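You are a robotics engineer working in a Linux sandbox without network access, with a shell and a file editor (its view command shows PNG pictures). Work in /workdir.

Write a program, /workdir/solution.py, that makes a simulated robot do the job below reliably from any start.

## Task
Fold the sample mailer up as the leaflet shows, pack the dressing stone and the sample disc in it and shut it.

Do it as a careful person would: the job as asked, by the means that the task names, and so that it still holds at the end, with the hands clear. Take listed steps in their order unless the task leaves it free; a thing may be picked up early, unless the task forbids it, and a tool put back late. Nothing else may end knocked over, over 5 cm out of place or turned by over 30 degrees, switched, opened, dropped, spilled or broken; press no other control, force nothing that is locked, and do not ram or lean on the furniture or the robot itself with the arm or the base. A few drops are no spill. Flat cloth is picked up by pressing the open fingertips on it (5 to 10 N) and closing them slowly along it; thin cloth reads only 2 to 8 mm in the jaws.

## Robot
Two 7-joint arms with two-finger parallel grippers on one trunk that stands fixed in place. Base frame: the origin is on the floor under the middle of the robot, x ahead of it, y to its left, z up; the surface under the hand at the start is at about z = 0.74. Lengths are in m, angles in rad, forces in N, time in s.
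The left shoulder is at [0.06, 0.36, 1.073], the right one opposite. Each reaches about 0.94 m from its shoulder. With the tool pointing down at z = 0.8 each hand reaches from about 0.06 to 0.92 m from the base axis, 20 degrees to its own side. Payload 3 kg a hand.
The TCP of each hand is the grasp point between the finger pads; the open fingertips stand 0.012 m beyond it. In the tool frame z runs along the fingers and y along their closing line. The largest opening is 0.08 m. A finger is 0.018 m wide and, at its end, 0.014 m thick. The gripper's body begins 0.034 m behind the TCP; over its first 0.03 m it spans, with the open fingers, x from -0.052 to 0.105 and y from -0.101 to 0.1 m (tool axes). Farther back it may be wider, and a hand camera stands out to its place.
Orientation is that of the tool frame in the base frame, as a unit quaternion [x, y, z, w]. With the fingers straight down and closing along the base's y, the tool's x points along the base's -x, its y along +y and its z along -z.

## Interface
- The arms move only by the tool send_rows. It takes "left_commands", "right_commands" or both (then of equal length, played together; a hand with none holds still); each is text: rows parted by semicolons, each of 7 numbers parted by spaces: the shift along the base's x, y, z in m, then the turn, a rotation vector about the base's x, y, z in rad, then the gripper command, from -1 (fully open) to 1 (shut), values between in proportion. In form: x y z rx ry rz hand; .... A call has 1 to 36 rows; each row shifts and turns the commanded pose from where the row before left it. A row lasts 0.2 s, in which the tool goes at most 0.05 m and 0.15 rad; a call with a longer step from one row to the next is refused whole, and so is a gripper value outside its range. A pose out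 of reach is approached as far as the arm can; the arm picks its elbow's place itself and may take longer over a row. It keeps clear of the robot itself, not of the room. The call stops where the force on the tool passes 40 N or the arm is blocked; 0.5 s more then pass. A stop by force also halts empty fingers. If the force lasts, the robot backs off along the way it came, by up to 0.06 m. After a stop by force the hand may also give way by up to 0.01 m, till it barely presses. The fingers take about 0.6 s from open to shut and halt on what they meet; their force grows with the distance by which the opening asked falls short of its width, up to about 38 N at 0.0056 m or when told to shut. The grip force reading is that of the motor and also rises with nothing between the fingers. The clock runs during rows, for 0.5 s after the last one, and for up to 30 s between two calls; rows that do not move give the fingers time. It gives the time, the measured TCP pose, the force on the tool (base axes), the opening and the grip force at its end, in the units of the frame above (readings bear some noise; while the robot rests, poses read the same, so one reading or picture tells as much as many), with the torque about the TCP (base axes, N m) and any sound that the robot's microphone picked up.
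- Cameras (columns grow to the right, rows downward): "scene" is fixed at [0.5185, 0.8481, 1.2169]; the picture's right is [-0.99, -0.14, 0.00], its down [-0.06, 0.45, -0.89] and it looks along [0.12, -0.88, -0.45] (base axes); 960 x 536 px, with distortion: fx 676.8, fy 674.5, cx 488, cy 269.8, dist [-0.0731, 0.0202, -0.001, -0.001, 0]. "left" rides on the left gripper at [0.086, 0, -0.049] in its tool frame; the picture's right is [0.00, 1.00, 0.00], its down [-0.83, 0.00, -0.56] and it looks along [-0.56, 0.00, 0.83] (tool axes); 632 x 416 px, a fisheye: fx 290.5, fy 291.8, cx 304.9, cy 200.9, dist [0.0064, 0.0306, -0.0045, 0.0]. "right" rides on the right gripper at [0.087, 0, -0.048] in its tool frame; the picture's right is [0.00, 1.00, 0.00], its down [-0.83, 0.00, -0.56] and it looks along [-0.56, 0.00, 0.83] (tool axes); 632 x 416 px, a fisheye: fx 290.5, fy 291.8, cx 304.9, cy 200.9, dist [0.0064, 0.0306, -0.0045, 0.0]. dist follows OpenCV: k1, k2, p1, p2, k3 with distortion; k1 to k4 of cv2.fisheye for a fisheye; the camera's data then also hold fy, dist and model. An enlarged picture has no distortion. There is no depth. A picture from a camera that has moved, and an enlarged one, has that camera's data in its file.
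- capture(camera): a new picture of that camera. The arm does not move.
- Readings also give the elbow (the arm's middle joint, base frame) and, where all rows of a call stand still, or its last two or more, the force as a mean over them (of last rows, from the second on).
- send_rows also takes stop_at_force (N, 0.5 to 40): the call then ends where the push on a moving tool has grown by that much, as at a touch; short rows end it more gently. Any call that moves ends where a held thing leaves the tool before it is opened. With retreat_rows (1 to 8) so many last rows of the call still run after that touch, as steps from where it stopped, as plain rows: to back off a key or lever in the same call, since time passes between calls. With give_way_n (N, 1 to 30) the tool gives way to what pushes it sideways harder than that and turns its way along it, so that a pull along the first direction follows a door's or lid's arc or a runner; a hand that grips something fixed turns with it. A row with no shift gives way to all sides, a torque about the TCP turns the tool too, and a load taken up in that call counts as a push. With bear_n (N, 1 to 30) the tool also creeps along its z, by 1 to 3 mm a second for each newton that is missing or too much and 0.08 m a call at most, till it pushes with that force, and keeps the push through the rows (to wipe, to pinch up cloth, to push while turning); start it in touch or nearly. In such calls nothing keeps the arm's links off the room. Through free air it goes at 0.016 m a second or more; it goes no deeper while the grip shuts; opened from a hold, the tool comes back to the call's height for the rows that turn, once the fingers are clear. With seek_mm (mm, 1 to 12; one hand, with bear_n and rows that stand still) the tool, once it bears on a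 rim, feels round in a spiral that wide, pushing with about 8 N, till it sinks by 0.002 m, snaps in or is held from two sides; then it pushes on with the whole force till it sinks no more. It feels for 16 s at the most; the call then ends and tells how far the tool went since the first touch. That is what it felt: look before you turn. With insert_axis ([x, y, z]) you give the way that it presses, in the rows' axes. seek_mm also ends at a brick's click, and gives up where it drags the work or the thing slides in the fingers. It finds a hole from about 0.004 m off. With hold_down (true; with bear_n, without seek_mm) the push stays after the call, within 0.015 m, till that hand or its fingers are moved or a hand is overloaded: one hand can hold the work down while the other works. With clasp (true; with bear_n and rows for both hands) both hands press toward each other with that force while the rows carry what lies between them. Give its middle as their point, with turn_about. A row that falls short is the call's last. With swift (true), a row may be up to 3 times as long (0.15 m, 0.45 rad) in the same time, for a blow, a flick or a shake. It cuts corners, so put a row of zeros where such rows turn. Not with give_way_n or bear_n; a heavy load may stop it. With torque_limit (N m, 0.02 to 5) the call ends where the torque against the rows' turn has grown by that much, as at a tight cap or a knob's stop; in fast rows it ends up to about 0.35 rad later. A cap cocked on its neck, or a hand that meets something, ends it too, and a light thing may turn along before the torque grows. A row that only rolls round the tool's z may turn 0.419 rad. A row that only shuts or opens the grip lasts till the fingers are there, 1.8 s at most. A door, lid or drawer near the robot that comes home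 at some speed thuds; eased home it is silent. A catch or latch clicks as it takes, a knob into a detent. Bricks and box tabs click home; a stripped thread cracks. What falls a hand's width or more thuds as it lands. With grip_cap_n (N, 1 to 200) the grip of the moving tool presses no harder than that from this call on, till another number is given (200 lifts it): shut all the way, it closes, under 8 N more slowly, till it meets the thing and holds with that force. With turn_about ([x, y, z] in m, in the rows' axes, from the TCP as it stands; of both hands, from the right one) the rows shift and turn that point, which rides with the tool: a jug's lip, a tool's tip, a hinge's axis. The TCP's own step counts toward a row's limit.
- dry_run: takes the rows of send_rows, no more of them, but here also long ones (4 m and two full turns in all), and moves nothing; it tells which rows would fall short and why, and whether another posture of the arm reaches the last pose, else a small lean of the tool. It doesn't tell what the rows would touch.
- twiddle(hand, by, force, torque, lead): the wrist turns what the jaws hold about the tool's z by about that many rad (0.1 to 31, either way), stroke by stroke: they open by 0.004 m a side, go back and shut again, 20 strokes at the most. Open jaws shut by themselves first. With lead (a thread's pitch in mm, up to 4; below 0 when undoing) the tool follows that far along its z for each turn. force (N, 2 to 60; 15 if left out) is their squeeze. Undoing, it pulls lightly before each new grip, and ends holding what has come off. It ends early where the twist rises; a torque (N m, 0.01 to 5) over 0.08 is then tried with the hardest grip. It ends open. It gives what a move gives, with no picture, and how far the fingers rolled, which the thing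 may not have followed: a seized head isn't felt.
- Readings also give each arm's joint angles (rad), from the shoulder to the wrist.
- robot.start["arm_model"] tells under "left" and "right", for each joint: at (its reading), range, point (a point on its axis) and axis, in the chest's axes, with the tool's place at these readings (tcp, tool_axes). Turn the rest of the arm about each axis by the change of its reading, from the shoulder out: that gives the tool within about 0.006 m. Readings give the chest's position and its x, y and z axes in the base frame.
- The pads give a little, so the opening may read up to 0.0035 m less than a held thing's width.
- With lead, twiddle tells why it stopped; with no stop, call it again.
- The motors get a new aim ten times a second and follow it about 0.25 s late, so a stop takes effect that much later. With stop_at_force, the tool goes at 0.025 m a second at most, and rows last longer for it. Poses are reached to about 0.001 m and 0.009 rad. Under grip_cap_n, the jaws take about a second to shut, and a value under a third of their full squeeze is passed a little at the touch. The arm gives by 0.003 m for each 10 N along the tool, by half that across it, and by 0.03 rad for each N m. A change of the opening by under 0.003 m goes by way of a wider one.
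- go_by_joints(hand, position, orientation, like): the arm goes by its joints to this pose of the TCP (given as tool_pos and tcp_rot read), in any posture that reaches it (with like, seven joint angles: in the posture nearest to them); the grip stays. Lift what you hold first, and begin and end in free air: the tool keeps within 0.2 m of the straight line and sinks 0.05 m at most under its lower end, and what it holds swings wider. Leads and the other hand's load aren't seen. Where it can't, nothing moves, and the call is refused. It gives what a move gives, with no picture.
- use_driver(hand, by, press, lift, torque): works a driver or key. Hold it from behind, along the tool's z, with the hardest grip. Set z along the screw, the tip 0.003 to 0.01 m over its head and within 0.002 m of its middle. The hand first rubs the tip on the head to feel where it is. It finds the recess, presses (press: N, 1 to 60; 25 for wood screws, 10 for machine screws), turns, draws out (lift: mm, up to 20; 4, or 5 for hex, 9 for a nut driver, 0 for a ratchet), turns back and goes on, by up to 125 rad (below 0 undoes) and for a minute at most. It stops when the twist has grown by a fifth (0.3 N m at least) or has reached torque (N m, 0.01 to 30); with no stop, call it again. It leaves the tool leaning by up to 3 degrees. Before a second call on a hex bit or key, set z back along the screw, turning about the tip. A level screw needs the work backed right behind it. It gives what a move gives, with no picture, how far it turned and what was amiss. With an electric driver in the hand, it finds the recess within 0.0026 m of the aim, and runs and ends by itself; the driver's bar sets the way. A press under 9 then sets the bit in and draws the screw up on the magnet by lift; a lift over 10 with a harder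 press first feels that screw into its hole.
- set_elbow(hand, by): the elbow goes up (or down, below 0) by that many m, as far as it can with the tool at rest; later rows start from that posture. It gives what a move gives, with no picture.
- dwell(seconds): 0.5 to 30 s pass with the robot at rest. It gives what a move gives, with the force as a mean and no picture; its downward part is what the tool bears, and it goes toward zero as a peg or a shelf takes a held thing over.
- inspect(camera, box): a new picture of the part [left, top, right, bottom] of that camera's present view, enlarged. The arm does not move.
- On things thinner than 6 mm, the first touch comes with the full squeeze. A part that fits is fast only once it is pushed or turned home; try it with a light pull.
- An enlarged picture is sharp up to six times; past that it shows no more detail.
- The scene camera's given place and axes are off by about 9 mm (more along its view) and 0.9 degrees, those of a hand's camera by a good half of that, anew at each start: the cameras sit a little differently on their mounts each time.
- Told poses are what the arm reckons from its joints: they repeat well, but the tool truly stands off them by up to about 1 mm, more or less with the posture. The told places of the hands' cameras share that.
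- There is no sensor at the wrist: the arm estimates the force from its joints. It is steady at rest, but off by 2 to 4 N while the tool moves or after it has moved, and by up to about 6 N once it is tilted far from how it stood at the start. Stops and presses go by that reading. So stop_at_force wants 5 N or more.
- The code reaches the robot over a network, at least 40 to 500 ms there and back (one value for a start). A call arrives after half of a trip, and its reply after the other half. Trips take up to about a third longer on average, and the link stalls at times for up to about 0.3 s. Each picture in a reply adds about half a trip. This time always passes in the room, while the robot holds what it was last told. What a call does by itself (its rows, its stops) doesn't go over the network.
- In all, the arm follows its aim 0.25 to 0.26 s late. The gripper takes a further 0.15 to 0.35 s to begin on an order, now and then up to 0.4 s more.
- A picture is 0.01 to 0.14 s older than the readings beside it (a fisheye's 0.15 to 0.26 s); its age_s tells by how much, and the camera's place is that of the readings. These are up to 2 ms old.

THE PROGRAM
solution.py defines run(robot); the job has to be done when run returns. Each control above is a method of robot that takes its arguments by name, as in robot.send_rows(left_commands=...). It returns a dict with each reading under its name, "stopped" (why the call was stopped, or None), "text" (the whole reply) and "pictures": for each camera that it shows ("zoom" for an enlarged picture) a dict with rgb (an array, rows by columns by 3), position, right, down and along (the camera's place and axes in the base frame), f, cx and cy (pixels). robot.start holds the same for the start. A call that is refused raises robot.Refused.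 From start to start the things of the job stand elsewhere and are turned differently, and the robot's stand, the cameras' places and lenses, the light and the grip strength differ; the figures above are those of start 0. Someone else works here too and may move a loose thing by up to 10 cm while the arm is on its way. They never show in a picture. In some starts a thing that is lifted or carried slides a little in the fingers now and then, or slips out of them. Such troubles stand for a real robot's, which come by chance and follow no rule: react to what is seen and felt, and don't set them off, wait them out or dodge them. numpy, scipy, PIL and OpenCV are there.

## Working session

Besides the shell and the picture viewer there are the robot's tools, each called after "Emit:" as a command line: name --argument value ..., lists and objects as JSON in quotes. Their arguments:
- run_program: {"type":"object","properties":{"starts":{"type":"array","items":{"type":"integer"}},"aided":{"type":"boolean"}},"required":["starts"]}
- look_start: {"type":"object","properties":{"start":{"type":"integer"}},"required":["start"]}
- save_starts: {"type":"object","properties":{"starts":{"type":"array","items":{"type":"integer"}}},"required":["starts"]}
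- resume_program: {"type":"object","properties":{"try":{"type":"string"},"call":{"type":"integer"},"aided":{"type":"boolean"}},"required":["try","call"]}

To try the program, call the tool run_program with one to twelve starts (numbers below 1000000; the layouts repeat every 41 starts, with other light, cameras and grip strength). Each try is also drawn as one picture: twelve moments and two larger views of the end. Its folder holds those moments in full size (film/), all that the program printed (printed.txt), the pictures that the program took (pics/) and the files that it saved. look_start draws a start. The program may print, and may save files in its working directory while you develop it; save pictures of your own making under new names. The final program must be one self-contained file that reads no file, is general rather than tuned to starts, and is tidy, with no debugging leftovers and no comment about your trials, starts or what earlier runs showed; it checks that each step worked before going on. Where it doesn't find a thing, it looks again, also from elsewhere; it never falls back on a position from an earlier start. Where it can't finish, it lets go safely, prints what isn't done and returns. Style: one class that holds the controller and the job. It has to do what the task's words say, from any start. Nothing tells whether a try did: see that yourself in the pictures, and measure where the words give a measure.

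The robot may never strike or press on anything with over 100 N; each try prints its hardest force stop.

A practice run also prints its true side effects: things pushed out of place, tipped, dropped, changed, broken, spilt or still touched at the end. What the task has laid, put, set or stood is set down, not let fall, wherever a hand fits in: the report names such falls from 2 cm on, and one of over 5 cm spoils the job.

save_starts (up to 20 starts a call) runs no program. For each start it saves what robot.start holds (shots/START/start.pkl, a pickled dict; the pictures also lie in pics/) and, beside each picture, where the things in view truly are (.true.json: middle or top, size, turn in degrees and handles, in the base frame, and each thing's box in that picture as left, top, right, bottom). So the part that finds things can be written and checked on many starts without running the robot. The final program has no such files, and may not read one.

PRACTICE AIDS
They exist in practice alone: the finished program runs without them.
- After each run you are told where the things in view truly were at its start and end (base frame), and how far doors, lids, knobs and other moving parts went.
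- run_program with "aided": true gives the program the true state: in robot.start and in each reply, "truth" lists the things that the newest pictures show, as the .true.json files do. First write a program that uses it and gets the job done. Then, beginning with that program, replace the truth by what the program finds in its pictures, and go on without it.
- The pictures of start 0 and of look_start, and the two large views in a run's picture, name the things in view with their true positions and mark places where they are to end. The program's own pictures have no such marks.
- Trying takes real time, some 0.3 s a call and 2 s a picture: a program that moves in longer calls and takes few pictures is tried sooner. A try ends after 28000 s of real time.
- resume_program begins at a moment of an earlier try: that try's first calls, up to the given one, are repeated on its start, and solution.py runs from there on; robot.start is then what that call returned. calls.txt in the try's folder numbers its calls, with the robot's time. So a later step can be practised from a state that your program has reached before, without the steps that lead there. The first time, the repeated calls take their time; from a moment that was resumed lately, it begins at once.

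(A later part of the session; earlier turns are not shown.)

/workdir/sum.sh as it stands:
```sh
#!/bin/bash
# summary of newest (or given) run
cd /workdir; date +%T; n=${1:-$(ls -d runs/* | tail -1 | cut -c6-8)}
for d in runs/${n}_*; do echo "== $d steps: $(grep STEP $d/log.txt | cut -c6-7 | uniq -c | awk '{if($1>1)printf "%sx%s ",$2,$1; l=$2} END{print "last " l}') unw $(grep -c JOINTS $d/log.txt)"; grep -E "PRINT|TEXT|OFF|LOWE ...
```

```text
truly, at the start (base frame, m): sample mailer middle [0.622, 0.028, 0.741], turned 173.0 degrees; dressing stone middle [0.648, -0.346, 0.748], turned -166.0 degrees; sample mailer inside top [0.621, 0.024, 0.743], turned 173.0 degrees; sample disc middle [0.704, 0.242, 0.748], turned -60.0 degrees; sample mailer right front ear middle [0.519, 0.124, 0.741], turned to -0.0 degrees (shut 90.0, open 0.0); sample mailer right wall top middle [0.465, 0.047, 0.741], turned to 0.0 degrees (shut 90.0, open 0.0); sample mailer right inner wall middle [0.432, 0.051, 0.741], turned to 0.0 degrees (shut 90.0, open 0.0); sample mailer right outer wall middle [0.498, 0.043, 0.741], turned to -0.0 degrees (shut 90.0, open 0.0); sample mailer front wall middle [0.632, 0.111, 0.741], turned to 0.0 degrees (shut 90.0, open 0.0); sample mailer right back ear middle [0.499, -0.041, 0.741], turned to 0.0 degrees (shut 90.0, open 0.0); sample mailer left front ear middle [0.744, 0.097, 0.741], turned to -0.0 degrees (shut 90.0, open 0.0); sample mailer back wall middle [0.611, -0.056, 0.741], turned to -0.0 degrees (shut 90.0, open 0.0)
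truly, at the end (base frame, m): sample mailer right wall top middle [0.57, -0.095, 0.803], turned to 83.4 degrees (shut 90.0, open 0.0); sample mailer left wall top middle [0.57, 0.085, 0.803], turned to 84.5 degrees (shut 90.0, open 0.0); sample mailer right outer wall middle [0.57, -0.099, 0.772], turned to 89.6 degrees (shut 90.0, open 0.0); sample mailer right lid wing middle [0.571, -0.085, 0.78], turned to 93.9 degrees (shut 90.0, open 0.0); sample mailer right inner wall middle [0.57, -0.091, 0.773], turned to 95.9 degrees (shut 90.0, open 0.0); sample mailer left outer wall middle [0.57, 0.089, 0.772], turned to 89.6 degrees (shut 90.0, open 0.0); sample mailer left lid wing middle [0.571, 0.075, 0.78], turned to 95.0 degrees (shut 90.0, open 0.0); sample mailer lid middle [0.571, -0.005, 0.802], turned to 89.4 degrees (shut 90.0, open 0.0); sample mailer tuck flap middle [0.519, -0.005, 0.774], turned to 90.2 degrees (shut 90.0, open 0.0); sample mailer front wall middle [0.516, -0.005, 0.772], turned to 89.1 degrees (shut 90.0, open 0.0); sample mailer back wall middle [0.624, -0.005, 0.772], turned to 91.2 degrees (shut 90.0, open 0.0)
truly, parts that move: sample mailer right front ear turns from 90 (shut) to 0 (open) degrees: -0 at the start, -27.2 to 157.9 on the way, 89.5 at the end; sample mailer right wall top turns from 90 (shut) to 0 (open) degrees: 0 at the start, -0.4 to 97.8 on the way, 83.4 at the end; sample mailer right inner wall turns from 90 (shut) to 0 (open) degrees: 0 at the start, 0 to 110.6 on the way, 95.9 at the end; sample mailer right outer wall turns from 90 (shut) to 0 (open) degrees: -0 at the start, -0.7 to 90.5 on the way, 89.6 at the end; sample mailer front wall turns from 90 (shut) to 0 (open) degrees: 0 at the start, -2.7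 to 147.8 on the way, 89.1 at the end; sample mailer right back ear turns from 90 (shut) to 0 (open) degrees: 0 at the start, -27.8 to 157.9 on the way, 89.5 at the end; sample mailer left front ear turns from 90 (shut) to 0 (open) degrees: -0 at the start, -27.2 to 162.8 on the way, 89.5 at the end; sample mailer back wall turns from 90 (shut) to 0 (open) degrees: -0 at the start, -0 to 148.1 on the way, 91.2 at the end

start 45: the program ran to its end; ended at 232 s after 141 calls; force stops 0; side effects: none; picture: runs/059_start45/film.png
truly, at the start (base frame, m): sample mailer middle [0.663, 0.089, 0.741], turned -166.0 degrees; dressing stone middle [0.457, -0.33, 0.748], turned 134.0 degrees; sample mailer inside top [0.664, 0.085, 0.743], turned -166.0 degrees; sample disc middle [0.617, 0.286, 0.748], turned 53.0 degrees; sample mailer right front ear middle [0.532, 0.142, 0.741], turned to -0.0 degrees (shut 90.0, open 0.0); sample mailer front wall middle [0.642, 0.171, 0.741], turned to 0.0 degrees (shut 90.0, open 0.0); sample mailer right lid wing middle [0.603, -0.099, 0.741], turned to 0.0 degrees (shut 90.0, open 0.0); sample mailer right outer wall middle [0.543, 0.059, 0.741], turned to -0.0 degrees (shut 90.0, open 0.0); sample mailer right wall top middle [0.51, 0.05, 0.741], turned to 0.0 degrees (shut 90.0, open 0.0); sample mailer right inner wall middle [0.478, 0.042, 0.741], turned to 0.0 degrees (shut 90.0, open 0.0); sample mailer right back ear middle [0.573, -0.019, 0.741], turned to 0.0 degrees (shut 90.0, open 0.0); sample mailer tuck flap middle [0.724, -0.15, 0.741], turned to -0.0 degrees (shut 90.0, open 0.0); sample mailer lid middle [0.704, -0.073, 0.741], turned to -0.0 degrees (shut 90.0, open 0.0); sample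 mailer left front ear middle [0.753, 0.198, 0.741], turned to -0.0 degrees (shut 90.0, open 0.0); sample mailer back wall middle [0.684, 0.007, 0.741], turned to -0.0 degrees (shut 90.0, open 0.0); sample mailer left outer wall middle [0.783, 0.12, 0.741], turned to -0.0 degrees (shut 90.0, open 0.0)
truly, at the end (base frame, m): sample mailer middle [0.595, -0.014, 0.776], turned -179.0 degrees; dressing stone middle [0.459, -0.459, 0.748], turned 134.0 degrees; sample mailer inside top [0.595, -0.018, 0.774], turned -179.0 degrees; sample disc middle [0.616, 0.459, 0.748], turned 52.0 degrees; sample mailer right front ear middle [0.48, 0.048, 0.828], turned to 0.0 degrees (shut 90.0, open 0.0); sample mailer front wall middle [0.594, 0.051, 0.829], turned to 1.3 degrees (shut 90.0, open 0.0); sample mailer right outer wall middle [0.471, -0.017, 0.776], turned to 1.3 degrees (shut 90.0, open 0.0); sample mailer right wall top middle [0.437, -0.019, 0.777], turned to -0.0 degrees (shut 90.0, open 0.0); sample mailer left front ear middle [0.707, 0.053, 0.828], turned to 0.1 degrees (shut 90.0, open 0.0); sample mailer right inner wall middle [0.404, -0.02, 0.777], turned to -0.0 degrees (shut 90.0, open 0.0); sample mailer tuck flap middle [0.6, -0.249, 0.742], turned to -0.0 degrees (shut 90.0, open 0.0); sample mailer right lid wing middle [0.494, -0.172, 0.742], turned to 0.1 degrees (shut 90.0, open 0.0); sample mailer lid middle [0.598, -0.17, 0.742], turned to 0.4 degrees (shut 90.0, open 0.0); sample mailer right back ear middle [0.483, -0.088, 0.742], turned to 0.1 degrees (shut 90.0, open 0.0); sample mailer left outer wall middle [0.719, -0.012, 0.776], turned to 1.3 degrees (shut 90.0, open 0.0); sample mailer back wall middle [0.597, -0.087, 0.742], turned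 to 38.4 degrees (shut 90.0, open 0.0)
truly, parts that move: sample mailer right front ear turns from 90 (shut) to 0 (open) degrees: -0 at the start, -0 to -0 on the way, 0 at the end; sample mailer front wall turns from 90 (shut) to 0 (open) degrees: 0 at the start, -0.1 to 5.8 on the way, 1.3 at the end; sample mailer right lid wing turns from 90 (shut) to 0 (open) degrees: 0 at the start, 0 to 0.1 on the way, 0.1 at the end; sample mailer right outer wall turns from 90 (shut) to 0 (open) degrees: -0 at the start, -0 to 2 on the way, 1.3 at the end; sample mailer right wall top turns from 90 (shut) to 0 (open) degrees: 0 at the start, 0 to 0 on the way, -0 at the end; sample mailer right inner wall turns from 90 (shut) to 0 (open) degrees: 0 at the start, 0 to 0 on the way, -0 at the end; sample mailer right back ear turns from 90 (shut) to 0 (open) degrees: 0 at the start, 0 to 0.1 on the way, 0.1 at the end; sample mailer tuck flap turns from 90 (shut) to 0 (open) degrees: -0 at the start, -0 to -0 on the way, -0 at the end

start 46: the program ran to its end; ended at 903 s after 440 calls; force stops 0; side effects: none; picture: runs/059_start46/film.png
truly, at the start (base frame, m): sample mailer middle [0.492, 0.005, 0.741], turned -78.0 degrees; dressing stone middle [0.567, -0.298, 0.748], turned -156.0 degrees; sample mailer inside top [0.496, 0.006, 0.743], turned -78.0 degrees; sample disc middle [0.462, 0.347, 0.748], turned 83.0 degrees; sample mailer right inner wall middle [0.53, -0.182, 0.741], turned to 0.0 degrees (shut 90.0, open 0.0); sample mailer right wall top middle [0.524, -0.149, 0.741], turned to 0.0 degrees (shut 90.0, open 0.0); sample mailer right back ear middle [0.596, -0.089, 0.741], turned to 0.0 degrees (shut 90.0, open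 0.0); sample mailer right outer wall middle [0.517, -0.116, 0.741], turned to -0.0 degrees (shut 90.0, open 0.0); sample mailer right lid wing middle [0.677, -0.063, 0.741], turned to 0.0 degrees (shut 90.0, open 0.0); sample mailer left inner wall middle [0.453, 0.192, 0.741], turned to 0.0 degrees (shut 90.0, open 0.0); sample mailer left wall top middle [0.46, 0.16, 0.741], turned to 0.0 degrees (shut 90.0, open 0.0); sample mailer left outer wall middle [0.467, 0.127, 0.741], turned to -0.0 degrees (shut 90.0, open 0.0); sample mailer left back ear middle [0.55, 0.133, 0.741], turned to 0.0 degrees (shut 90.0, open 0.0); sample mailer right front ear middle [0.433, -0.123, 0.741], turned to -0.0 degrees (shut 90.0, open 0.0); leaflet middle [0.882, -0.1, 0.873], turned -94.0 degrees; sample mailer left lid wing middle [0.635, 0.142, 0.741], turned to 0.0 degrees (shut 90.0, open 0.0)
truly, at the end (base frame, m): sample mailer left wall top middle [0.487, 0.093, 0.803], turned to 86.5 degrees (shut 90.0, open 0.0); sample mailer right wall top middle [0.485, -0.087, 0.803], turned to 84.0 degrees (shut 90.0, open 0.0); sample mailer left outer wall middle [0.487, 0.097, 0.772], turned to 89.6 degrees (shut 90.0, open 0.0); sample mailer left inner wall middle [0.487, 0.09, 0.773], turned to 92.8 degrees (shut 90.0, open 0.0); sample mailer right outer wall middle [0.485, -0.09, 0.772], turned to 89.6 degrees (shut 90.0, open 0.0); sample mailer right inner wall middle [0.485, -0.083, 0.773], turned to 95.3 degrees (shut 90.0, open 0.0); sample mailer lid middle [0.486, 0.003, 0.801], turned to 90.6 degrees (shut 90.0, open 0.0); sample mailer front wall middle [0.432, 0.004, 0.772], turned to 89.2 degrees (shut 90.0, open 0.0)
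truly, parts that move: sample mailer right inner wall turns from 90 (shut) to 0 (open) degrees: 0 at the start, -0.1 to 111.1 on the way, 95.3 at the end; sample mailer right wall top turns from 90 (shut) to 0 (open) degrees: 0 at the start, 0 to 98.3 on the way, 84 at the end; sample mailer right back ear turns from 90 (shut) to 0 (open) degrees: 0 at the start, -31.6 to 161.1 on the way, 89.5 at the end; sample mailer right outer wall turns from 90 (shut) to 0 (open) degrees: -0 at the start, -0.1 to 90.5 on the way, 89.6 at the end; sample mailer right lid wing turns from 90 (shut) to 0 (open) degrees: 0 at the start, 0 to 163.7 on the way, 95.8 at the end; sample mailer left inner wall turns from 90 (shut) to 0 (open) degrees: 0 at the start, 0 to 110.8 on the way, 92.8 at the end; sample mailer left wall top turns from 90 (shut) to 0 (open) degrees: 0 at the start, -0.5 to 98.2 on the way, 86.5 at the end; sample mailer left outer wall turns from 90 (shut) to 0 (open) degrees: -0 at the start, -0.9 to 90.6 on the way, 89.6 at the end

start 47: the program ran to its end; ended at 941 s after 443 calls; force stops 1, the hardest at 44 N; side effects: none; picture: runs/059_start47/film.png
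truly, at the start (base frame, m): sample mailer middle [0.533, -0.096, 0.741], turned -40.0 degrees; dressing stone middle [0.612, -0.399, 0.748], turned -99.0 degrees; sample mailer inside top [0.535, -0.093, 0.743], turned -40.0 degrees; sample disc middle [0.456, 0.161, 0.748], turned 41.0 degrees; sample mailer left lid wing middle [0.56, 0.099, 0.741], turned to 0.0 degrees (shut 90.0, open 0.0); sample mailer right front ear middle [0.567, -0.233, 0.741], turned to -0.0 degrees (shut 90.0, open 0.0); sample mailer left back ear middle [0.499, 0.04, 0.741], turned to 0.0 degrees (shut 90.0, open 0.0); sample mailer tuck flap middle [0.691, 0.093, 0.741], turned to -0.0 degrees (shut 90.0, open 0.0); sample mailer lid middle [0.64, 0.032, 0.741], turned to -0.0 degrees (shut 90.0, open 0.0); sample mailer front wall middle [0.479, -0.161, 0.741], turned to 0.0 degrees (shut 90.0, open 0.0); sample mailer right wall top middle [0.654, -0.198, 0.741], turned to 0.0 degrees (shut 90.0, open 0.0); sample mailer right outer wall middle [0.628, -0.176, 0.741], turned to -0.0 degrees (shut 90.0, open 0.0); sample mailer right inner wall middle [0.679, -0.219, 0.741], turned to 0.0 degrees (shut 90.0, open 0.0); sample mailer back wall middle [0.587, -0.031, 0.741], turned to -0.0 degrees (shut 90.0, open 0.0); sample mailer left outer wall middle [0.438, -0.017, 0.741], turned to -0.0 degrees (shut 90.0, open 0.0); sample mailer left wall top middle [0.412, 0.005, 0.741], turned to 0.0 degrees (shut 90.0, open 0.0)
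truly, at the end (base frame, m): sample mailer middle [0.465, -0.018, 0.741], turned -100.0 degrees; dressing stone middle [0.451, -0.04, 0.751], turned -64.0 degrees; sample mailer left wall top middle [0.48, 0.071, 0.803], turned to 81.4 degrees (shut 90.0, open 0.0); sample mailer left front ear middle [0.446, 0.076, 0.773], turned to 89.5 degrees (shut 90.0, open 0.0); sample mailer left lid wing middle [0.483, 0.06, 0.786], turned to 95.1 degrees (shut 90.0, open 0.0); sample mailer left outer wall middle [0.481, 0.074, 0.772], turned to 89.5 degrees (shut 90.0, open 0.0); sample mailer lid middle [0.473, -0.02, 0.808], turned to 89.3 degrees (shut 90.0, open 0.0); sample mailer tuck flap middle [0.417, -0.01, 0.788], turned to 86.4 degrees (shut 90.0, open 0.0); sample mailer front wall middle [0.408, -0.009, 0.771], turned to 83.0 degrees (shut 90.0, open 0.0); sample mailer back wall middle [0.521, -0.028, 0.772], turned to 84.1 degrees (shut 90.0, open 0.0); sample mailer right lid wing middle [0.457, -0.098, 0.786], turned to 94.8 degrees (shut 90.0, open 0.0); sample mailer right wall top middle [0.45, -0.107, 0.803], turned to 82.2 degrees (shut 90.0, open 0.0); sample mailer right inner wall middle [0.451, -0.103, 0.773], turned to 97.0 degrees (shut 90.0, open 0.0); sample mailer right front ear middle [0.417, -0.101, 0.773], turned to 89.5 degrees (shut 90.0, open 0.0); sample mailer right outer wall middle [0.45, -0.11, 0.772], turned to 89.5 degrees (shut 90.0, open 0.0)
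truly, parts that move: sample mailer left lid wing turns from 90 (shut) to 0 (open) degrees: 0 at the start, 0 to 163.4 on the way, 95.1 at the end; sample mailer right front ear turns from 90 (shut) to 0 (open) degrees: -0 at the start, -26.4 to 160.3 on the way, 89.5 at the end; sample mailer left back ear turns from 90 (shut) to 0 (open) degrees: 0 at the start, -33.9 to 158 on the way, 89.4 at the end; sample mailer tuck flap turns from 90 (shut) to 0 (open) degrees: -0 at the start, -0.1 to 111.6 on the way, 86.4 at the end; sample mailer lid turns from 90 (shut) to 0 (open) degrees: -0 at the start, -108.4 to 89.4 on the way, 89.3 at the end; sample mailer front wall turns from 90 (shut) to 0 (open) degrees: 0 at the start, -4.5 to 147.5 on the way, 83 at the end; sample mailer right wall top turns from 90 (shut) to 0 (open) degrees: 0 at the start, 0 to 98.1 on the way, 82.2 at the end; sample mailer right outer wall turns from 90 (shut) to 0 (open) degrees: -0 at the start, -0 to 90.5 on the way, 89.5 at the end

start 48: the program ran to its end; ended at 926 s after 452 calls; force stops 1, the hardest at 40 N; side effects: none; picture: runs/059_start48/film.png
truly, at the start (base frame, m): sample mailer middle [0.535, -0.165, 0.741], turned 145.0 degrees; dressing stone middle [0.487, -0.532, 0.748], turned -69.0 degrees; sample mailer inside top [0.532, -0.169, 0.743], turned 145.0 degrees; sample disc middle [0.483, 0.114, 0.748], turned -43.0 degrees; sample mailer tuck flap middle [0.394, -0.368, 0.741], turned to -0.0 degrees (shut 90.0, open 0.0); sample mailer left lid wing middle [0.525, -0.363, 0.741], turned to 0.0 degrees (shut 90.0, open 0.0); sample mailer right inner wall middle [0.377, -0.057, 0.741], turned to 0.0 degrees (shut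 90.0, open 0.0); sample mailer right front ear middle [0.488, -0.032, 0.741], turned to -0.0 degrees (shut 90.0, open 0.0); sample mailer lid middle [0.439, -0.303, 0.741], turned to -0.0 degrees (shut 90.0, open 0.0); sample mailer right wall top middle [0.405, -0.075, 0.741], turned to 0.0 degrees (shut 90.0, open 0.0); sample mailer right outer wall middle [0.433, -0.095, 0.741], turned to -0.0 degrees (shut 90.0, open 0.0); sample mailer left back ear middle [0.581, -0.298, 0.741], turned to 0.0 degrees (shut 90.0, open 0.0); sample mailer back wall middle [0.486, -0.235, 0.741], turned to -0.0 degrees (shut 90.0, open 0.0); sample mailer right lid wing middle [0.353, -0.244, 0.741], turned to 0.0 degrees (shut 90.0, open 0.0); sample mailer right back ear middle [0.394, -0.169, 0.741], turned to 0.0 degrees (shut 90.0, open 0.0); sample mailer front wall middle [0.582, -0.096, 0.741], turned to 0.0 degrees (shut 90.0, open 0.0)
truly, at the end (base frame, m): sample mailer left wall top middle [0.51, 0.093, 0.803], turned to 82.9 degrees (shut 90.0, open 0.0); sample mailer right wall top middle [0.51, -0.087, 0.803], turned to 87.5 degrees (shut 90.0, open 0.0); sample mailer left outer wall middle [0.51, 0.097, 0.772], turned to 89.6 degrees (shut 90.0, open 0.0); sample mailer left lid wing middle [0.51, 0.084, 0.78], turned to 94.1 degrees (shut 90.0, open 0.0); sample mailer left inner wall middle [0.51, 0.09, 0.773], turned to 96.4 degrees (shut 90.0, open 0.0); sample mailer right outer wall middle [0.51, -0.09, 0.772], turned to 89.5 degrees (shut 90.0, open 0.0); sample mailer right lid wing middle [0.51, -0.077, 0.78], turned to 94.5 degrees (shut 90.0, open 0.0); sample mailer right inner wall middle [0.51, -0.083, 0.773], turned to 91.8 degrees (shut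 90.0, open 0.0); sample mailer lid middle [0.51, 0.003, 0.802], turned to 89.2 degrees (shut 90.0, open 0.0); sample mailer tuck flap middle [0.458, 0.003, 0.775], turned to 90.4 degrees (shut 90.0, open 0.0); sample mailer front wall middle [0.455, 0.003, 0.772], turned to 89.3 degrees (shut 90.0, open 0.0); sample mailer back wall middle [0.563, 0.003, 0.772], turned to 91.1 degrees (shut 90.0, open 0.0)
truly, parts that move: sample mailer tuck flap turns from 90 (shut) to 0 (open) degrees: -0 at the start, -3.8 to 111 on the way, 90.4 at the end; sample mailer left lid wing turns from 90 (shut) to 0 (open) degrees: 0 at the start, 0 to 161.2 on the way, 94.1 at the end; sample mailer right inner wall turns from 90 (shut) to 0 (open) degrees: 0 at the start, 0 to 110.5 on the way, 91.8 at the end; sample mailer right front ear turns from 90 (shut) to 0 (open) degrees: -0 at the start, -25.4 to 160 on the way, 89.5 at the end; sample mailer lid turns from 90 (shut) to 0 (open) degrees: -0 at the start, -109.3 to 89.2 on the way, 89.2 at the end; sample mailer right wall top turns from 90 (shut) to 0 (open) degrees: 0 at the start, -0.3 to 98 on the way, 87.5 at the end; sample mailer right outer wall turns from 90 (shut) to 0 (open) degrees: -0 at the start, -0.6 to 90.5 on the way, 89.5 at the end; sample mailer left back ear turns from 90 (shut) to 0 (open) degrees: 0 at the start, -27.8 to 158.4 on the way, 89.5 at the end

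start 51: the program ran to its end; ended at 825 s after 406 calls; force stops 0; side effects: none; picture: runs/059_start51/film.png
truly, at the start (base frame, m): sample mailer middle [0.522, -0.028, 0.741], turned -64.0 degrees; dressing stone middle [0.429, -0.31, 0.748], turned -151.0 degrees; sample mailer inside top [0.526, -0.026, 0.743], turned -64.0 degrees; sample disc middle [0.737, 0.26, 0.748], turned -10.0 degrees; sample mailer right front ear middle [0.497, -0.167, 0.741], turned to -0.0 degrees (shut 90.0, open 0.0); sample mailer left lid wing middle [0.628, 0.139, 0.741], turned to 0.0 degrees (shut 90.0, open 0.0); sample mailer right wall top middle [0.591, -0.17, 0.741], turned to 0.0 degrees (shut 90.0, open 0.0); sample mailer right inner wall middle [0.606, -0.2, 0.741], turned to 0.0 degrees (shut 90.0, open 0.0); sample mailer right outer wall middle [0.576, -0.14, 0.741], turned to -0.0 degrees (shut 90.0, open 0.0); sample mailer left back ear middle [0.547, 0.111, 0.741], turned to 0.0 degrees (shut 90.0, open 0.0); sample mailer left wall top middle [0.453, 0.114, 0.741], turned to 0.0 degrees (shut 90.0, open 0.0); sample mailer left outer wall middle [0.468, 0.083, 0.741], turned to -0.0 degrees (shut 90.0, open 0.0); sample mailer lid middle [0.673, 0.045, 0.741], turned to -0.0 degrees (shut 90.0, open 0.0); sample mailer left inner wall middle [0.439, 0.144, 0.741], turned to 0.0 degrees (shut 90.0, open 0.0); sample mailer front wall middle [0.447, -0.065, 0.741], turned to 0.0 degrees (shut 90.0, open 0.0); sample mailer back wall middle [0.598, 0.009, 0.741], turned to -0.0 degrees (shut 90.0, open 0.0)
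truly, at the end (base frame, m): sample mailer left wall top middle [0.528, 0.092, 0.803], turned to 82.5 degrees (shut 90.0, open 0.0); sample mailer right wall top middle [0.524, -0.088, 0.803], turned to 81.6 degrees (shut 90.0, open 0.0); sample mailer left outer wall middle [0.529, 0.095, 0.772], turned to 89.6 degrees (shut 90.0, open 0.0); sample mailer right outer wall middle [0.524, -0.092, 0.772], turned to 89.6 degrees (shut 90.0, open 0.0); sample mailer left inner wall middle [0.528, 0.088, 0.773], turned to 96.8 degrees (shut 90.0, open 0.0); sample mailer right inner wall middle [0.524, -0.085, 0.774], turned to 97.7 degrees (shut 90.0, open 0.0); sample mailer lid middle [0.526, 0.002, 0.802], turned to 89.7 degrees (shut 90.0, open 0.0); sample mailer tuck flap middle [0.475, 0.003, 0.774], turned to 89.9 degrees (shut 90.0, open 0.0); sample mailer front wall middle [0.472, 0.003, 0.772], turned to 89.1 degrees (shut 90.0, open 0.0)
truly, parts that move: sample mailer right front ear turns from 90 (shut) to 0 (open) degrees: -0 at the start, -24.6 to 159 on the way, 89.5 at the end; sample mailer left lid wing turns from 90 (shut) to 0 (open) degrees: 0 at the start, 0 to 161.1 on the way, 94.3 at the end; sample mailer right wall top turns from 90 (shut) to 0 (open) degrees: 0 at the start, 0 to 98.2 on the way, 81.6 at the end; sample mailer right inner wall turns from 90 (shut) to 0 (open) degrees: 0 at the start, 0 to 110.1 on the way, 97.7 at the end; sample mailer right outer wall turns from 90 (shut) to 0 (open) degrees: -0 at the start, -0 to 90.5 on the way, 89.6 at the end; sample mailer left back ear turns from 90 (shut) to 0 (open) degrees: 0 at the start, -34.2 to 158.9 on the way, 89.5 at the end; sample mailer left wall top turns from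 90 (shut) to 0 (open) degrees: 0 at the start, -0.4 to 98.5 on the way, 82.5 at the end; sample mailer left outer wall turns from 90 (shut) to 0 (open) degrees: -0 at the start, -0.4 to 90.5 on the way, 89.6 at the end

start 53: the program ran to its end; ended at 934 s after 465 calls; force stops 0; side effects: none; picture: runs/059_start53/film.png
truly, at the start (base frame, m): sample mailer middle [0.526, -0.114, 0.741], turned -122.0 degrees; dressing stone middle [0.632, -0.434, 0.748], turned -21.0 degrees; sample mailer inside top [0.529, -0.116, 0.743], turned -122.0 degrees; sample disc middle [0.64, 0.261, 0.748], turned -80.0 degrees; sample mailer left inner wall middle [0.626, 0.049, 0.741], turned to 0.0 degrees (shut 90.0, open 0.0); sample mailer right back ear middle [0.536, -0.254, 0.741], turned to 0.0 degrees (shut 90.0, open 0.0); sample mailer right wall top middle [0.443, -0.248, 0.741], turned to 0.0 degrees (shut 90.0, open 0.0); sample mailer right outer wall middle [0.46, -0.219, 0.741], turned to -0.0 degrees (shut 90.0, open 0.0); sample mailer left wall top middle [0.609, 0.02, 0.741], turned to 0.0 degrees (shut 90.0, open 0.0); sample mailer right inner wall middle [0.425, -0.276, 0.741], turned to 0.0 degrees (shut 90.0, open 0.0); sample mailer right lid wing middle [0.613, -0.291, 0.741], turned to 0.0 degrees (shut 90.0, open 0.0); sample mailer left outer wall middle [0.591, -0.008, 0.741], turned to -0.0 degrees (shut 90.0, open 0.0); sample mailer right front ear middle [0.395, -0.167, 0.741], turned to -0.0 degrees (shut 90.0, open 0.0); sample mailer back wall middle [0.598, -0.158, 0.741], turned to -0.0 degrees (shut 90.0, open 0.0); sample mailer left front ear middle [0.515, 0.027, 0.741], turned to -0.0 degrees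 (shut 90.0, open 0.0); sample mailer left back ear middle [0.656, -0.061, 0.741], turned to 0.0 degrees (shut 90.0, open 0.0)
truly, at the end (base frame, m): sample mailer left wall top middle [0.567, 0.091, 0.803], turned to 81.5 degrees (shut 90.0, open 0.0); sample mailer right wall top middle [0.558, -0.089, 0.803], turned to 89.4 degrees (shut 90.0, open 0.0); sample mailer left outer wall middle [0.567, 0.095, 0.772], turned to 89.6 degrees (shut 90.0, open 0.0); sample mailer right outer wall middle [0.558, -0.092, 0.772], turned to 89.5 degrees (shut 90.0, open 0.0); sample mailer left lid wing middle [0.567, 0.081, 0.779], turned to 94.0 degrees (shut 90.0, open 0.0); sample mailer right inner wall middle [0.558, -0.085, 0.773], turned to 89.9 degrees (shut 90.0, open 0.0); sample mailer right lid wing middle [0.559, -0.079, 0.779], turned to 94.9 degrees (shut 90.0, open 0.0); sample mailer lid middle [0.563, 0.001, 0.801], turned to 90.6 degrees (shut 90.0, open 0.0); sample mailer tuck flap middle [0.511, 0.004, 0.772], turned to 89.0 degrees (shut 90.0, open 0.0); sample mailer front wall middle [0.508, 0.004, 0.772], turned to 89.1 degrees (shut 90.0, open 0.0); sample mailer back wall middle [0.616, -0.001, 0.772], turned to 91.2 degrees (shut 90.0, open 0.0)
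truly, parts that move: sample mailer left inner wall turns from 90 (shut) to 0 (open) degrees: 0 at the start, 0 to 102.4 on the way, 97.8 at the end; sample mailer right back ear turns from 90 (shut) to 0 (open) degrees: 0 at the start, -33.4 to 158.3 on the way, 89.5 at the end; sample mailer right wall top turns from 90 (shut) to 0 (open) degrees: 0 at the start, -0.5 to 98.4 on the way, 89.4 at the end; sample mailer right outer wall turns from 90 (shut) to 0 (open) degrees: -0 at the start, -0.6 to 90.5 on the way, 89.5 at the end; sample mailer left wall top turns from 90 (shut) to 0 (open) degrees: 0 at the start, -0.2 to 98.6 on the way, 81.5 at the end; sample mailer right inner wall turns from 90 (shut) to 0 (open) degrees: 0 at the start, 0 to 110.8 on the way, 89.9 at the end; sample mailer right lid wing turns from 90 (shut) to 0 (open) degrees: 0 at the start, 0 to 162.5 on the way, 94.9 at the end; sample mailer left outer wall turns from 90 (shut) to 0 (open) degrees: -0 at the start, -0 to 90.5 on the way, 89.6 at the end

start 54: the program ran to its end; ended at 840 s after 404 calls; force stops 0; side effects: none; picture: runs/059_start54/film.png
truly, at the start (base frame, m): sample mailer middle [0.63, -0.123, 0.741], turned -29.0 degrees; dressing stone middle [0.6, -0.431, 0.748], turned -21.0 degrees; sample mailer inside top [0.632, -0.119, 0.743], turned -29.0 degrees; sample disc middle [0.575, 0.126, 0.748], turned -160.0 degrees; sample mailer left lid wing middle [0.619, 0.075, 0.741], turned to 0.0 degrees (shut 90.0, open 0.0); sample mailer front wall middle [0.59, -0.196, 0.741], turned to 0.0 degrees (shut 90.0, open 0.0); sample mailer right front ear middle [0.69, -0.25, 0.741], turned to -0.0 degrees (shut 90.0, open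 0.0); sample mailer tuck flap middle [0.748, 0.094, 0.741], turned to -0.0 degrees (shut 90.0, open 0.0); sample mailer left back ear middle [0.57, 0.005, 0.741], turned to 0.0 degrees (shut 90.0, open 0.0); sample mailer lid middle [0.71, 0.024, 0.741], turned to -0.0 degrees (shut 90.0, open 0.0); sample mailer left front ear middle [0.491, -0.141, 0.741], turned to -0.0 degrees (shut 90.0, open 0.0); sample mailer back wall middle [0.671, -0.048, 0.741], turned to -0.0 degrees (shut 90.0, open 0.0); sample mailer right outer wall middle [0.739, -0.182, 0.741], turned to -0.0 degrees (shut 90.0, open 0.0); sample mailer left wall top middle [0.492, -0.047, 0.741], turned to 0.0 degrees (shut 90.0, open 0.0); sample mailer right wall top middle [0.769, -0.198, 0.741], turned to 0.0 degrees (shut 90.0, open 0.0); sample mailer left inner wall middle [0.462, -0.031, 0.741], turned to 0.0 degrees (shut 90.0, open 0.0)
truly, at the end (base frame, m): sample mailer right wall top middle [0.562, -0.092, 0.803], turned to 83.5 degrees (shut 90.0, open 0.0); sample mailer left wall top middle [0.564, 0.089, 0.803], turned to 87.1 degrees (shut 90.0, open 0.0); sample mailer right outer wall middle [0.562, -0.095, 0.772], turned to 89.6 degrees (shut 90.0, open 0.0); sample mailer left outer wall middle [0.564, 0.092, 0.772], turned to 89.6 degrees (shut 90.0, open 0.0); sample mailer right lid wing middle [0.562, -0.082, 0.779], turned to 94.4 degrees (shut 90.0, open 0.0); sample mailer right inner wall middle [0.562, -0.088, 0.773], turned to 95.8 degrees (shut 90.0, open 0.0); sample mailer left lid wing middle [0.565, 0.078, 0.779], turned to 95.0 degrees (shut 90.0, open 0.0); sample mailer lid middle [0.563, -0.002, 0.802], turned to 89.8 degrees (shut 90.0, open 0.0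); sample mailer tuck flap middle [0.512, -0.001, 0.774], turned to 89.8 degrees (shut 90.0, open 0.0); sample mailer front wall middle [0.509, -0.001, 0.772], turned to 89.2 degrees (shut 90.0, open 0.0); sample mailer back wall middle [0.616, -0.002, 0.772], turned to 91.2 degrees (shut 90.0, open 0.0)
truly, parts that move: sample mailer left lid wing turns from 90 (shut) to 0 (open) degrees: 0 at the start, 0 to 162.3 on the way, 95 at the end; sample mailer front wall turns from 90 (shut) to 0 (open) degrees: 0 at the start, -3.5 to 147.2 on the way, 89.2 at the end; sample mailer right front ear turns from 90 (shut) to 0 (open) degrees: -0 at the start, -25.3 to 159.8 on the way, 89.5 at the end; sample mailer tuck flap turns from 90 (shut) to 0 (open) degrees: -0 at the start, -4 to 109.5 on the way, 89.8 at the end; sample mailer left back ear turns from 90 (shut) to 0 (open) degrees: 0 at the start, -36 to 162.5 on the way, 89.5 at the end; sample mailer lid turns from 90 (shut) to 0 (open) degrees: -0 at the start, -109.2 to 89.8 on the way, 89.8 at the end; sample mailer left front ear turns from 90 (shut) to 0 (open) degrees: -0 at the start, -25.3 to 158.8 on the way, 89.5 at the end; sample mailer back wall turns from 90 (shut) to 0 (open) degrees: -0 at the start, -0 to 150 on the way, 91.2 at the end

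start 55: the program ran to its end; ended at 251 s after 123 calls; force stops 0; side effects: none; picture: runs/059_start55/film.png
truly, at the start (base frame, m): sample mailer middle [0.561, -0.1, 0.741], turned -133.0 degrees; dressing stone middle [0.452, -0.407, 0.748], turned 41.0 degrees; sample mailer inside top [0.564, -0.103, 0.743], turned -133.0 degrees; sample disc middle [0.516, 0.298, 0.748], turned -137.0 degrees; sample mailer left front ear middle [0.579, 0.039, 0.741], turned to -0.0 degrees (shut 90.0, open 0.0); sample mailer front wall middle [0.5, -0.043, 0.741], turned to 0.0 degrees (shut 90.0, open 0.0); sample mailer right lid wing middle [0.611, -0.292, 0.741], turned to 0.0 degrees (shut 90.0, open 0.0); sample mailer left outer wall middle [0.646, -0.01, 0.741], turned to -0.0 degrees (shut 90.0, open 0.0); sample mailer left wall top middle [0.669, 0.014, 0.741], turned to 0.0 degrees (shut 90.0, open 0.0); sample mailer right back ear middle [0.543, -0.24, 0.741], turned to 0.0 degrees (shut 90.0, open 0.0); sample mailer right front ear middle [0.422, -0.126, 0.741], turned to -0.0 degrees (shut 90.0, open 0.0); sample mailer left inner wall middle [0.692, 0.038, 0.741], turned to 0.0 degrees (shut 90.0, open 0.0); sample mailer right inner wall middle [0.43, -0.239, 0.741], turned to 0.0 degrees (shut 90.0, open 0.0); sample mailer right wall top middle [0.452, -0.215, 0.741], turned to 0.0 degrees (shut 90.0, open 0.0); sample mailer tuck flap middle [0.74, -0.27, 0.741], turned to -0.0 degrees (shut 90.0, open 0.0); sample mailer lid middle [0.683, -0.215, 0.741], turned to -0.0 degrees (shut 90.0, open 0.0)
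truly, at the end (base frame, m): sample mailer middle [0.57, -0.007, 0.762], turned -177.0 degrees; dressing stone middle [0.45, -0.459, 0.748], turned 41.0 degrees; sample mailer inside top [0.57, -0.012, 0.762], turned -177.0 degrees; sample disc middle [0.514, 0.461, 0.748], turned -136.0 degrees; sample mailer right front ear middle [0.452, 0.063, 0.794], turned to 0.1 degrees (shut 90.0, open 0.0); sample mailer front wall middle [0.566, 0.07, 0.794], turned to 0.4 degrees (shut 90.0, open 0.0); sample mailer right outer wall middle [0.446, -0.015, 0.763], turned to 1.2 degrees (shut 90.0, open 0.0); sample mailer right wall top middle [0.413, -0.017, 0.763], turned to -0.0 degrees (shut 90.0, open 0.0); sample mailer tuck flap middle [0.584, -0.25, 0.742], turned to 0.0 degrees (shut 90.0, open 0.0); sample mailer left front ear middle [0.679, 0.076, 0.794], turned to 0.0 degrees (shut 90.0, open 0.0); sample mailer right inner wall middle [0.379, -0.019, 0.764], turned to -0.0 degrees (shut 90.0, open 0.0); sample mailer right lid wing middle [0.475, -0.177, 0.742], turned to 0.1 degrees (shut 90.0, open 0.0); sample mailer lid middle [0.579, -0.171, 0.742], turned to 0.2 degrees (shut 90.0, open 0.0); sample mailer right back ear middle [0.461, -0.093, 0.742], turned to 0.1 degrees (shut 90.0, open 0.0); sample mailer left outer wall middle [0.694, -0.001, 0.763], turned to 1.2 degrees (shut 90.0, open 0.0); sample mailer back wall middle [0.575, -0.088, 0.742], turned to 22.0 degrees (shut 90.0, open 0.0)
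truly, parts that move: sample mailer left front ear turns from 90 (shut) to 0 (open) degrees: -0 at the start, -0 to 0.1 on the way, 0 at the end; sample mailer front wall turns from 90 (shut) to 0 (open) degrees: 0 at the start, 0 to 7.8 on the way, 0.4 at the end; sample mailer right lid wing turns from 90 (shut) to 0 (open) degrees: 0 at the start, 0 to 0.1 on the way, 0.1 at the end; sample mailer left outer wall turns from 90 (shut) to 0 (open) degrees: -0 at the start, -0 to 2.5 on the way, 1.2 at the end; sample mailer left wall top turns from 90 (shut) to 0 (open) degrees: 0 at the start, 0 to 0 on the way, -0 at the end; sample mailer right back ear turns from 90 (shut) to 0 (open) degrees: 0 at the start, 0 to 0.1 on the way, 0.1 at the end; sample mailer right front ear turns from 90 (shut) to 0 (open) degrees: -0 at the start, -0 to 0.1 on the way, 0.1 at the end; sample mailer left inner wall turns from 90 (shut) to 0 (open) degrees: 0 at the start, 0 to 0.1 on the way, 0.1 at the end
```

```bash
cd /workdir; ./sum.sh
```

```text
23:04:56
== runs/059_start41 steps: last 18 unw 2
PRINT The mailer is folded, packed and shut.
== runs/059_start42 steps: last 18 unw 2
PRINT The mailer is folded, packed and shut.
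== runs/059_start45 steps: 03x4 last 03 unw 3
PRINT Setback: the mailer was not found in the pictures
PRINT Setback: the mailer was not found in the pictures
PRINT Setback: the mailer was not found in the pictures
SystemError: dev limit
== runs/059_start46 steps: 14x2 last 18 unw 5
#314 act.pack t=641 TEXT ['stopped in row 8 (left hand): the held thing left the tool; the commanded pose is now the measured one']
PRINT The mailer is folded, packed and shut.
== runs/059_start47 steps: 18x4 last 18 unw 4
#394 act.tuck_in.follow t=830 tuck=91 lid=66 front=83 back=87 TEXT ['stopped in row 17 (right hand): the force on the tool passed its limit at 44 N 
SystemError: dev limit
== runs/059_start48 steps: 14x2 18x2 last 18 unw 5
#37 act.lay_across.land t=64 TEXT ['stopped in row 12 (left hand): the force on the tool passed its limit at 40 N 
#307 act.pack t=630 TEXT ['stopped in row 8 (left hand): the held thing left the tool; the commanded pose is now the measured one']
PRINT The mailer is folded, packed and shut.
== runs/059_start51 steps: last 18 unw 2
PRINT The mailer is folded, packed and shut.
== runs/059_start52 steps: 01x2 03x3 14x2 last 18 unw 7
#35 act.park.set_down t=60 TEXT ['stopped in row 11 (left hand): the held thing left the tool; the commanded pose is now the measured one']
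PRINT Setback: the floor did not stay up
PRINT Setback: the floor did not stay up
#321 act.roll_side t=660 Ri=106 TEXT ['stopped in row 5 (right hand): the held thing left the tool; the commanded pose is now the measured one']
#384 act.pack t=770 TEXT ['stopped in row 18 (left hand): the held thing left the tool; the commanded pose is now the measured one']
PRINT The mailer is folded, packed and shut.
== runs/059_start53 steps: 03x3 13x2 last 18 unw 3
#69 act.crease_walls.tip_floor t=120 Ro=2 Lo=2 back=43 front=7 TEXT ['left hand out of reach: row 22 (row 22: the arm would meet the other arm; short by 0.004 m and 0.0 rad)']
PRINT Setback: a pose was out of reach
#71 withdraw t=122 back=45 TEXT ['left hand out of reach: row 1 (row 1: the arm would meet the other arm; short by 0.006 m and 0.0 rad)']
#73 withdraw t=125 Ro=0 Lo=-0 back=17 front=1 OFF right [547.6 -96.7  85.6 -86.9   0.6 -17.4   0. ] [-1.7  1.2 -5.2  0.2  0.2  0. ] [0.721, 0.442, -0.229, 2.22, 0.852, 0.497, -1.869]
#74 check.look.view_from.fly t=129 OFF right [ 478.2 -165.   308.1 -125.    -8.   -11.5   80. ] [-1.3  1.5 -4.7 -0.   0.  -0.5] [0.782, -0.344, -0.372, 2.559, 0.017, 0.691, -0.555]
#84 act.crease_walls.tip_floor t=149 back=54 front=7 TEXT ['left hand out of reach: row 15 (row 15: the arm would meet the other arm; short by 0.005 m and 0.0 rad)']
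PRINT Setback: a pose was out of reach
#86 withdraw t=151 TEXT ['left hand out of reach: row 1 (row 1: the arm would meet the other arm; short by 0.004 m and 0.0 rad)']
== runs/059_start54 steps: last 18 unw 2
PRINT The mailer is folded, packed and shut.
== runs/059_start55 steps: 03x4 last 03 unw 2
#67 act.crease_walls.tip_floor t=129 front=8 Ro=2 back=63 TEXT ['left hand out of reach: row 28 (row 28: the arm would meet the other arm; short by 0.003 m and 0.0 rad)']
PRINT Setback: a pose was out of reach
#69 withdraw t=131 front=1 back=23 TEXT ['left hand out of reach: row 1 (row 1: the arm would meet the other arm; short by 0.007 m and 0.0 rad)']
#70 withdraw t=132 OFF right [545.5 -84.6  18.  -87.3   1.6 -34.    0. ] [-0.3  1.3  0.  -0.2 -0.6  7.7] [0.009, 0.661, 0.478, 2.199, 0.682, 0.23, -1.901]
#71 withdraw t=134 OFF right [ 546.8 -112.5   79.5  -87.3    1.6  -34.     0. ] [-0.4  1.4 -1.3 -0.2 -0.6  7.7] [-0.059, 0.471, 0.489, 2.283, 0.674, 0.354, -1.874]
#72 check.look.view_from.fly t=138 OFF right [ 476.5 -166.2  308.1 -125.    -8.   -11.5   80. ] [-0.5  1.7 -1.3 -0.   4.3  6.2] [0.044, -0.302, 0.37, 2.466, 0.218, 0.873, -0.691]
PRINT Setback: the floor did not stay up
PRINT Setback: the floor did not stay up
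== runs/059_start62 steps: last 18 unw 1
PRINT The mailer is folded, packed and shut.
```

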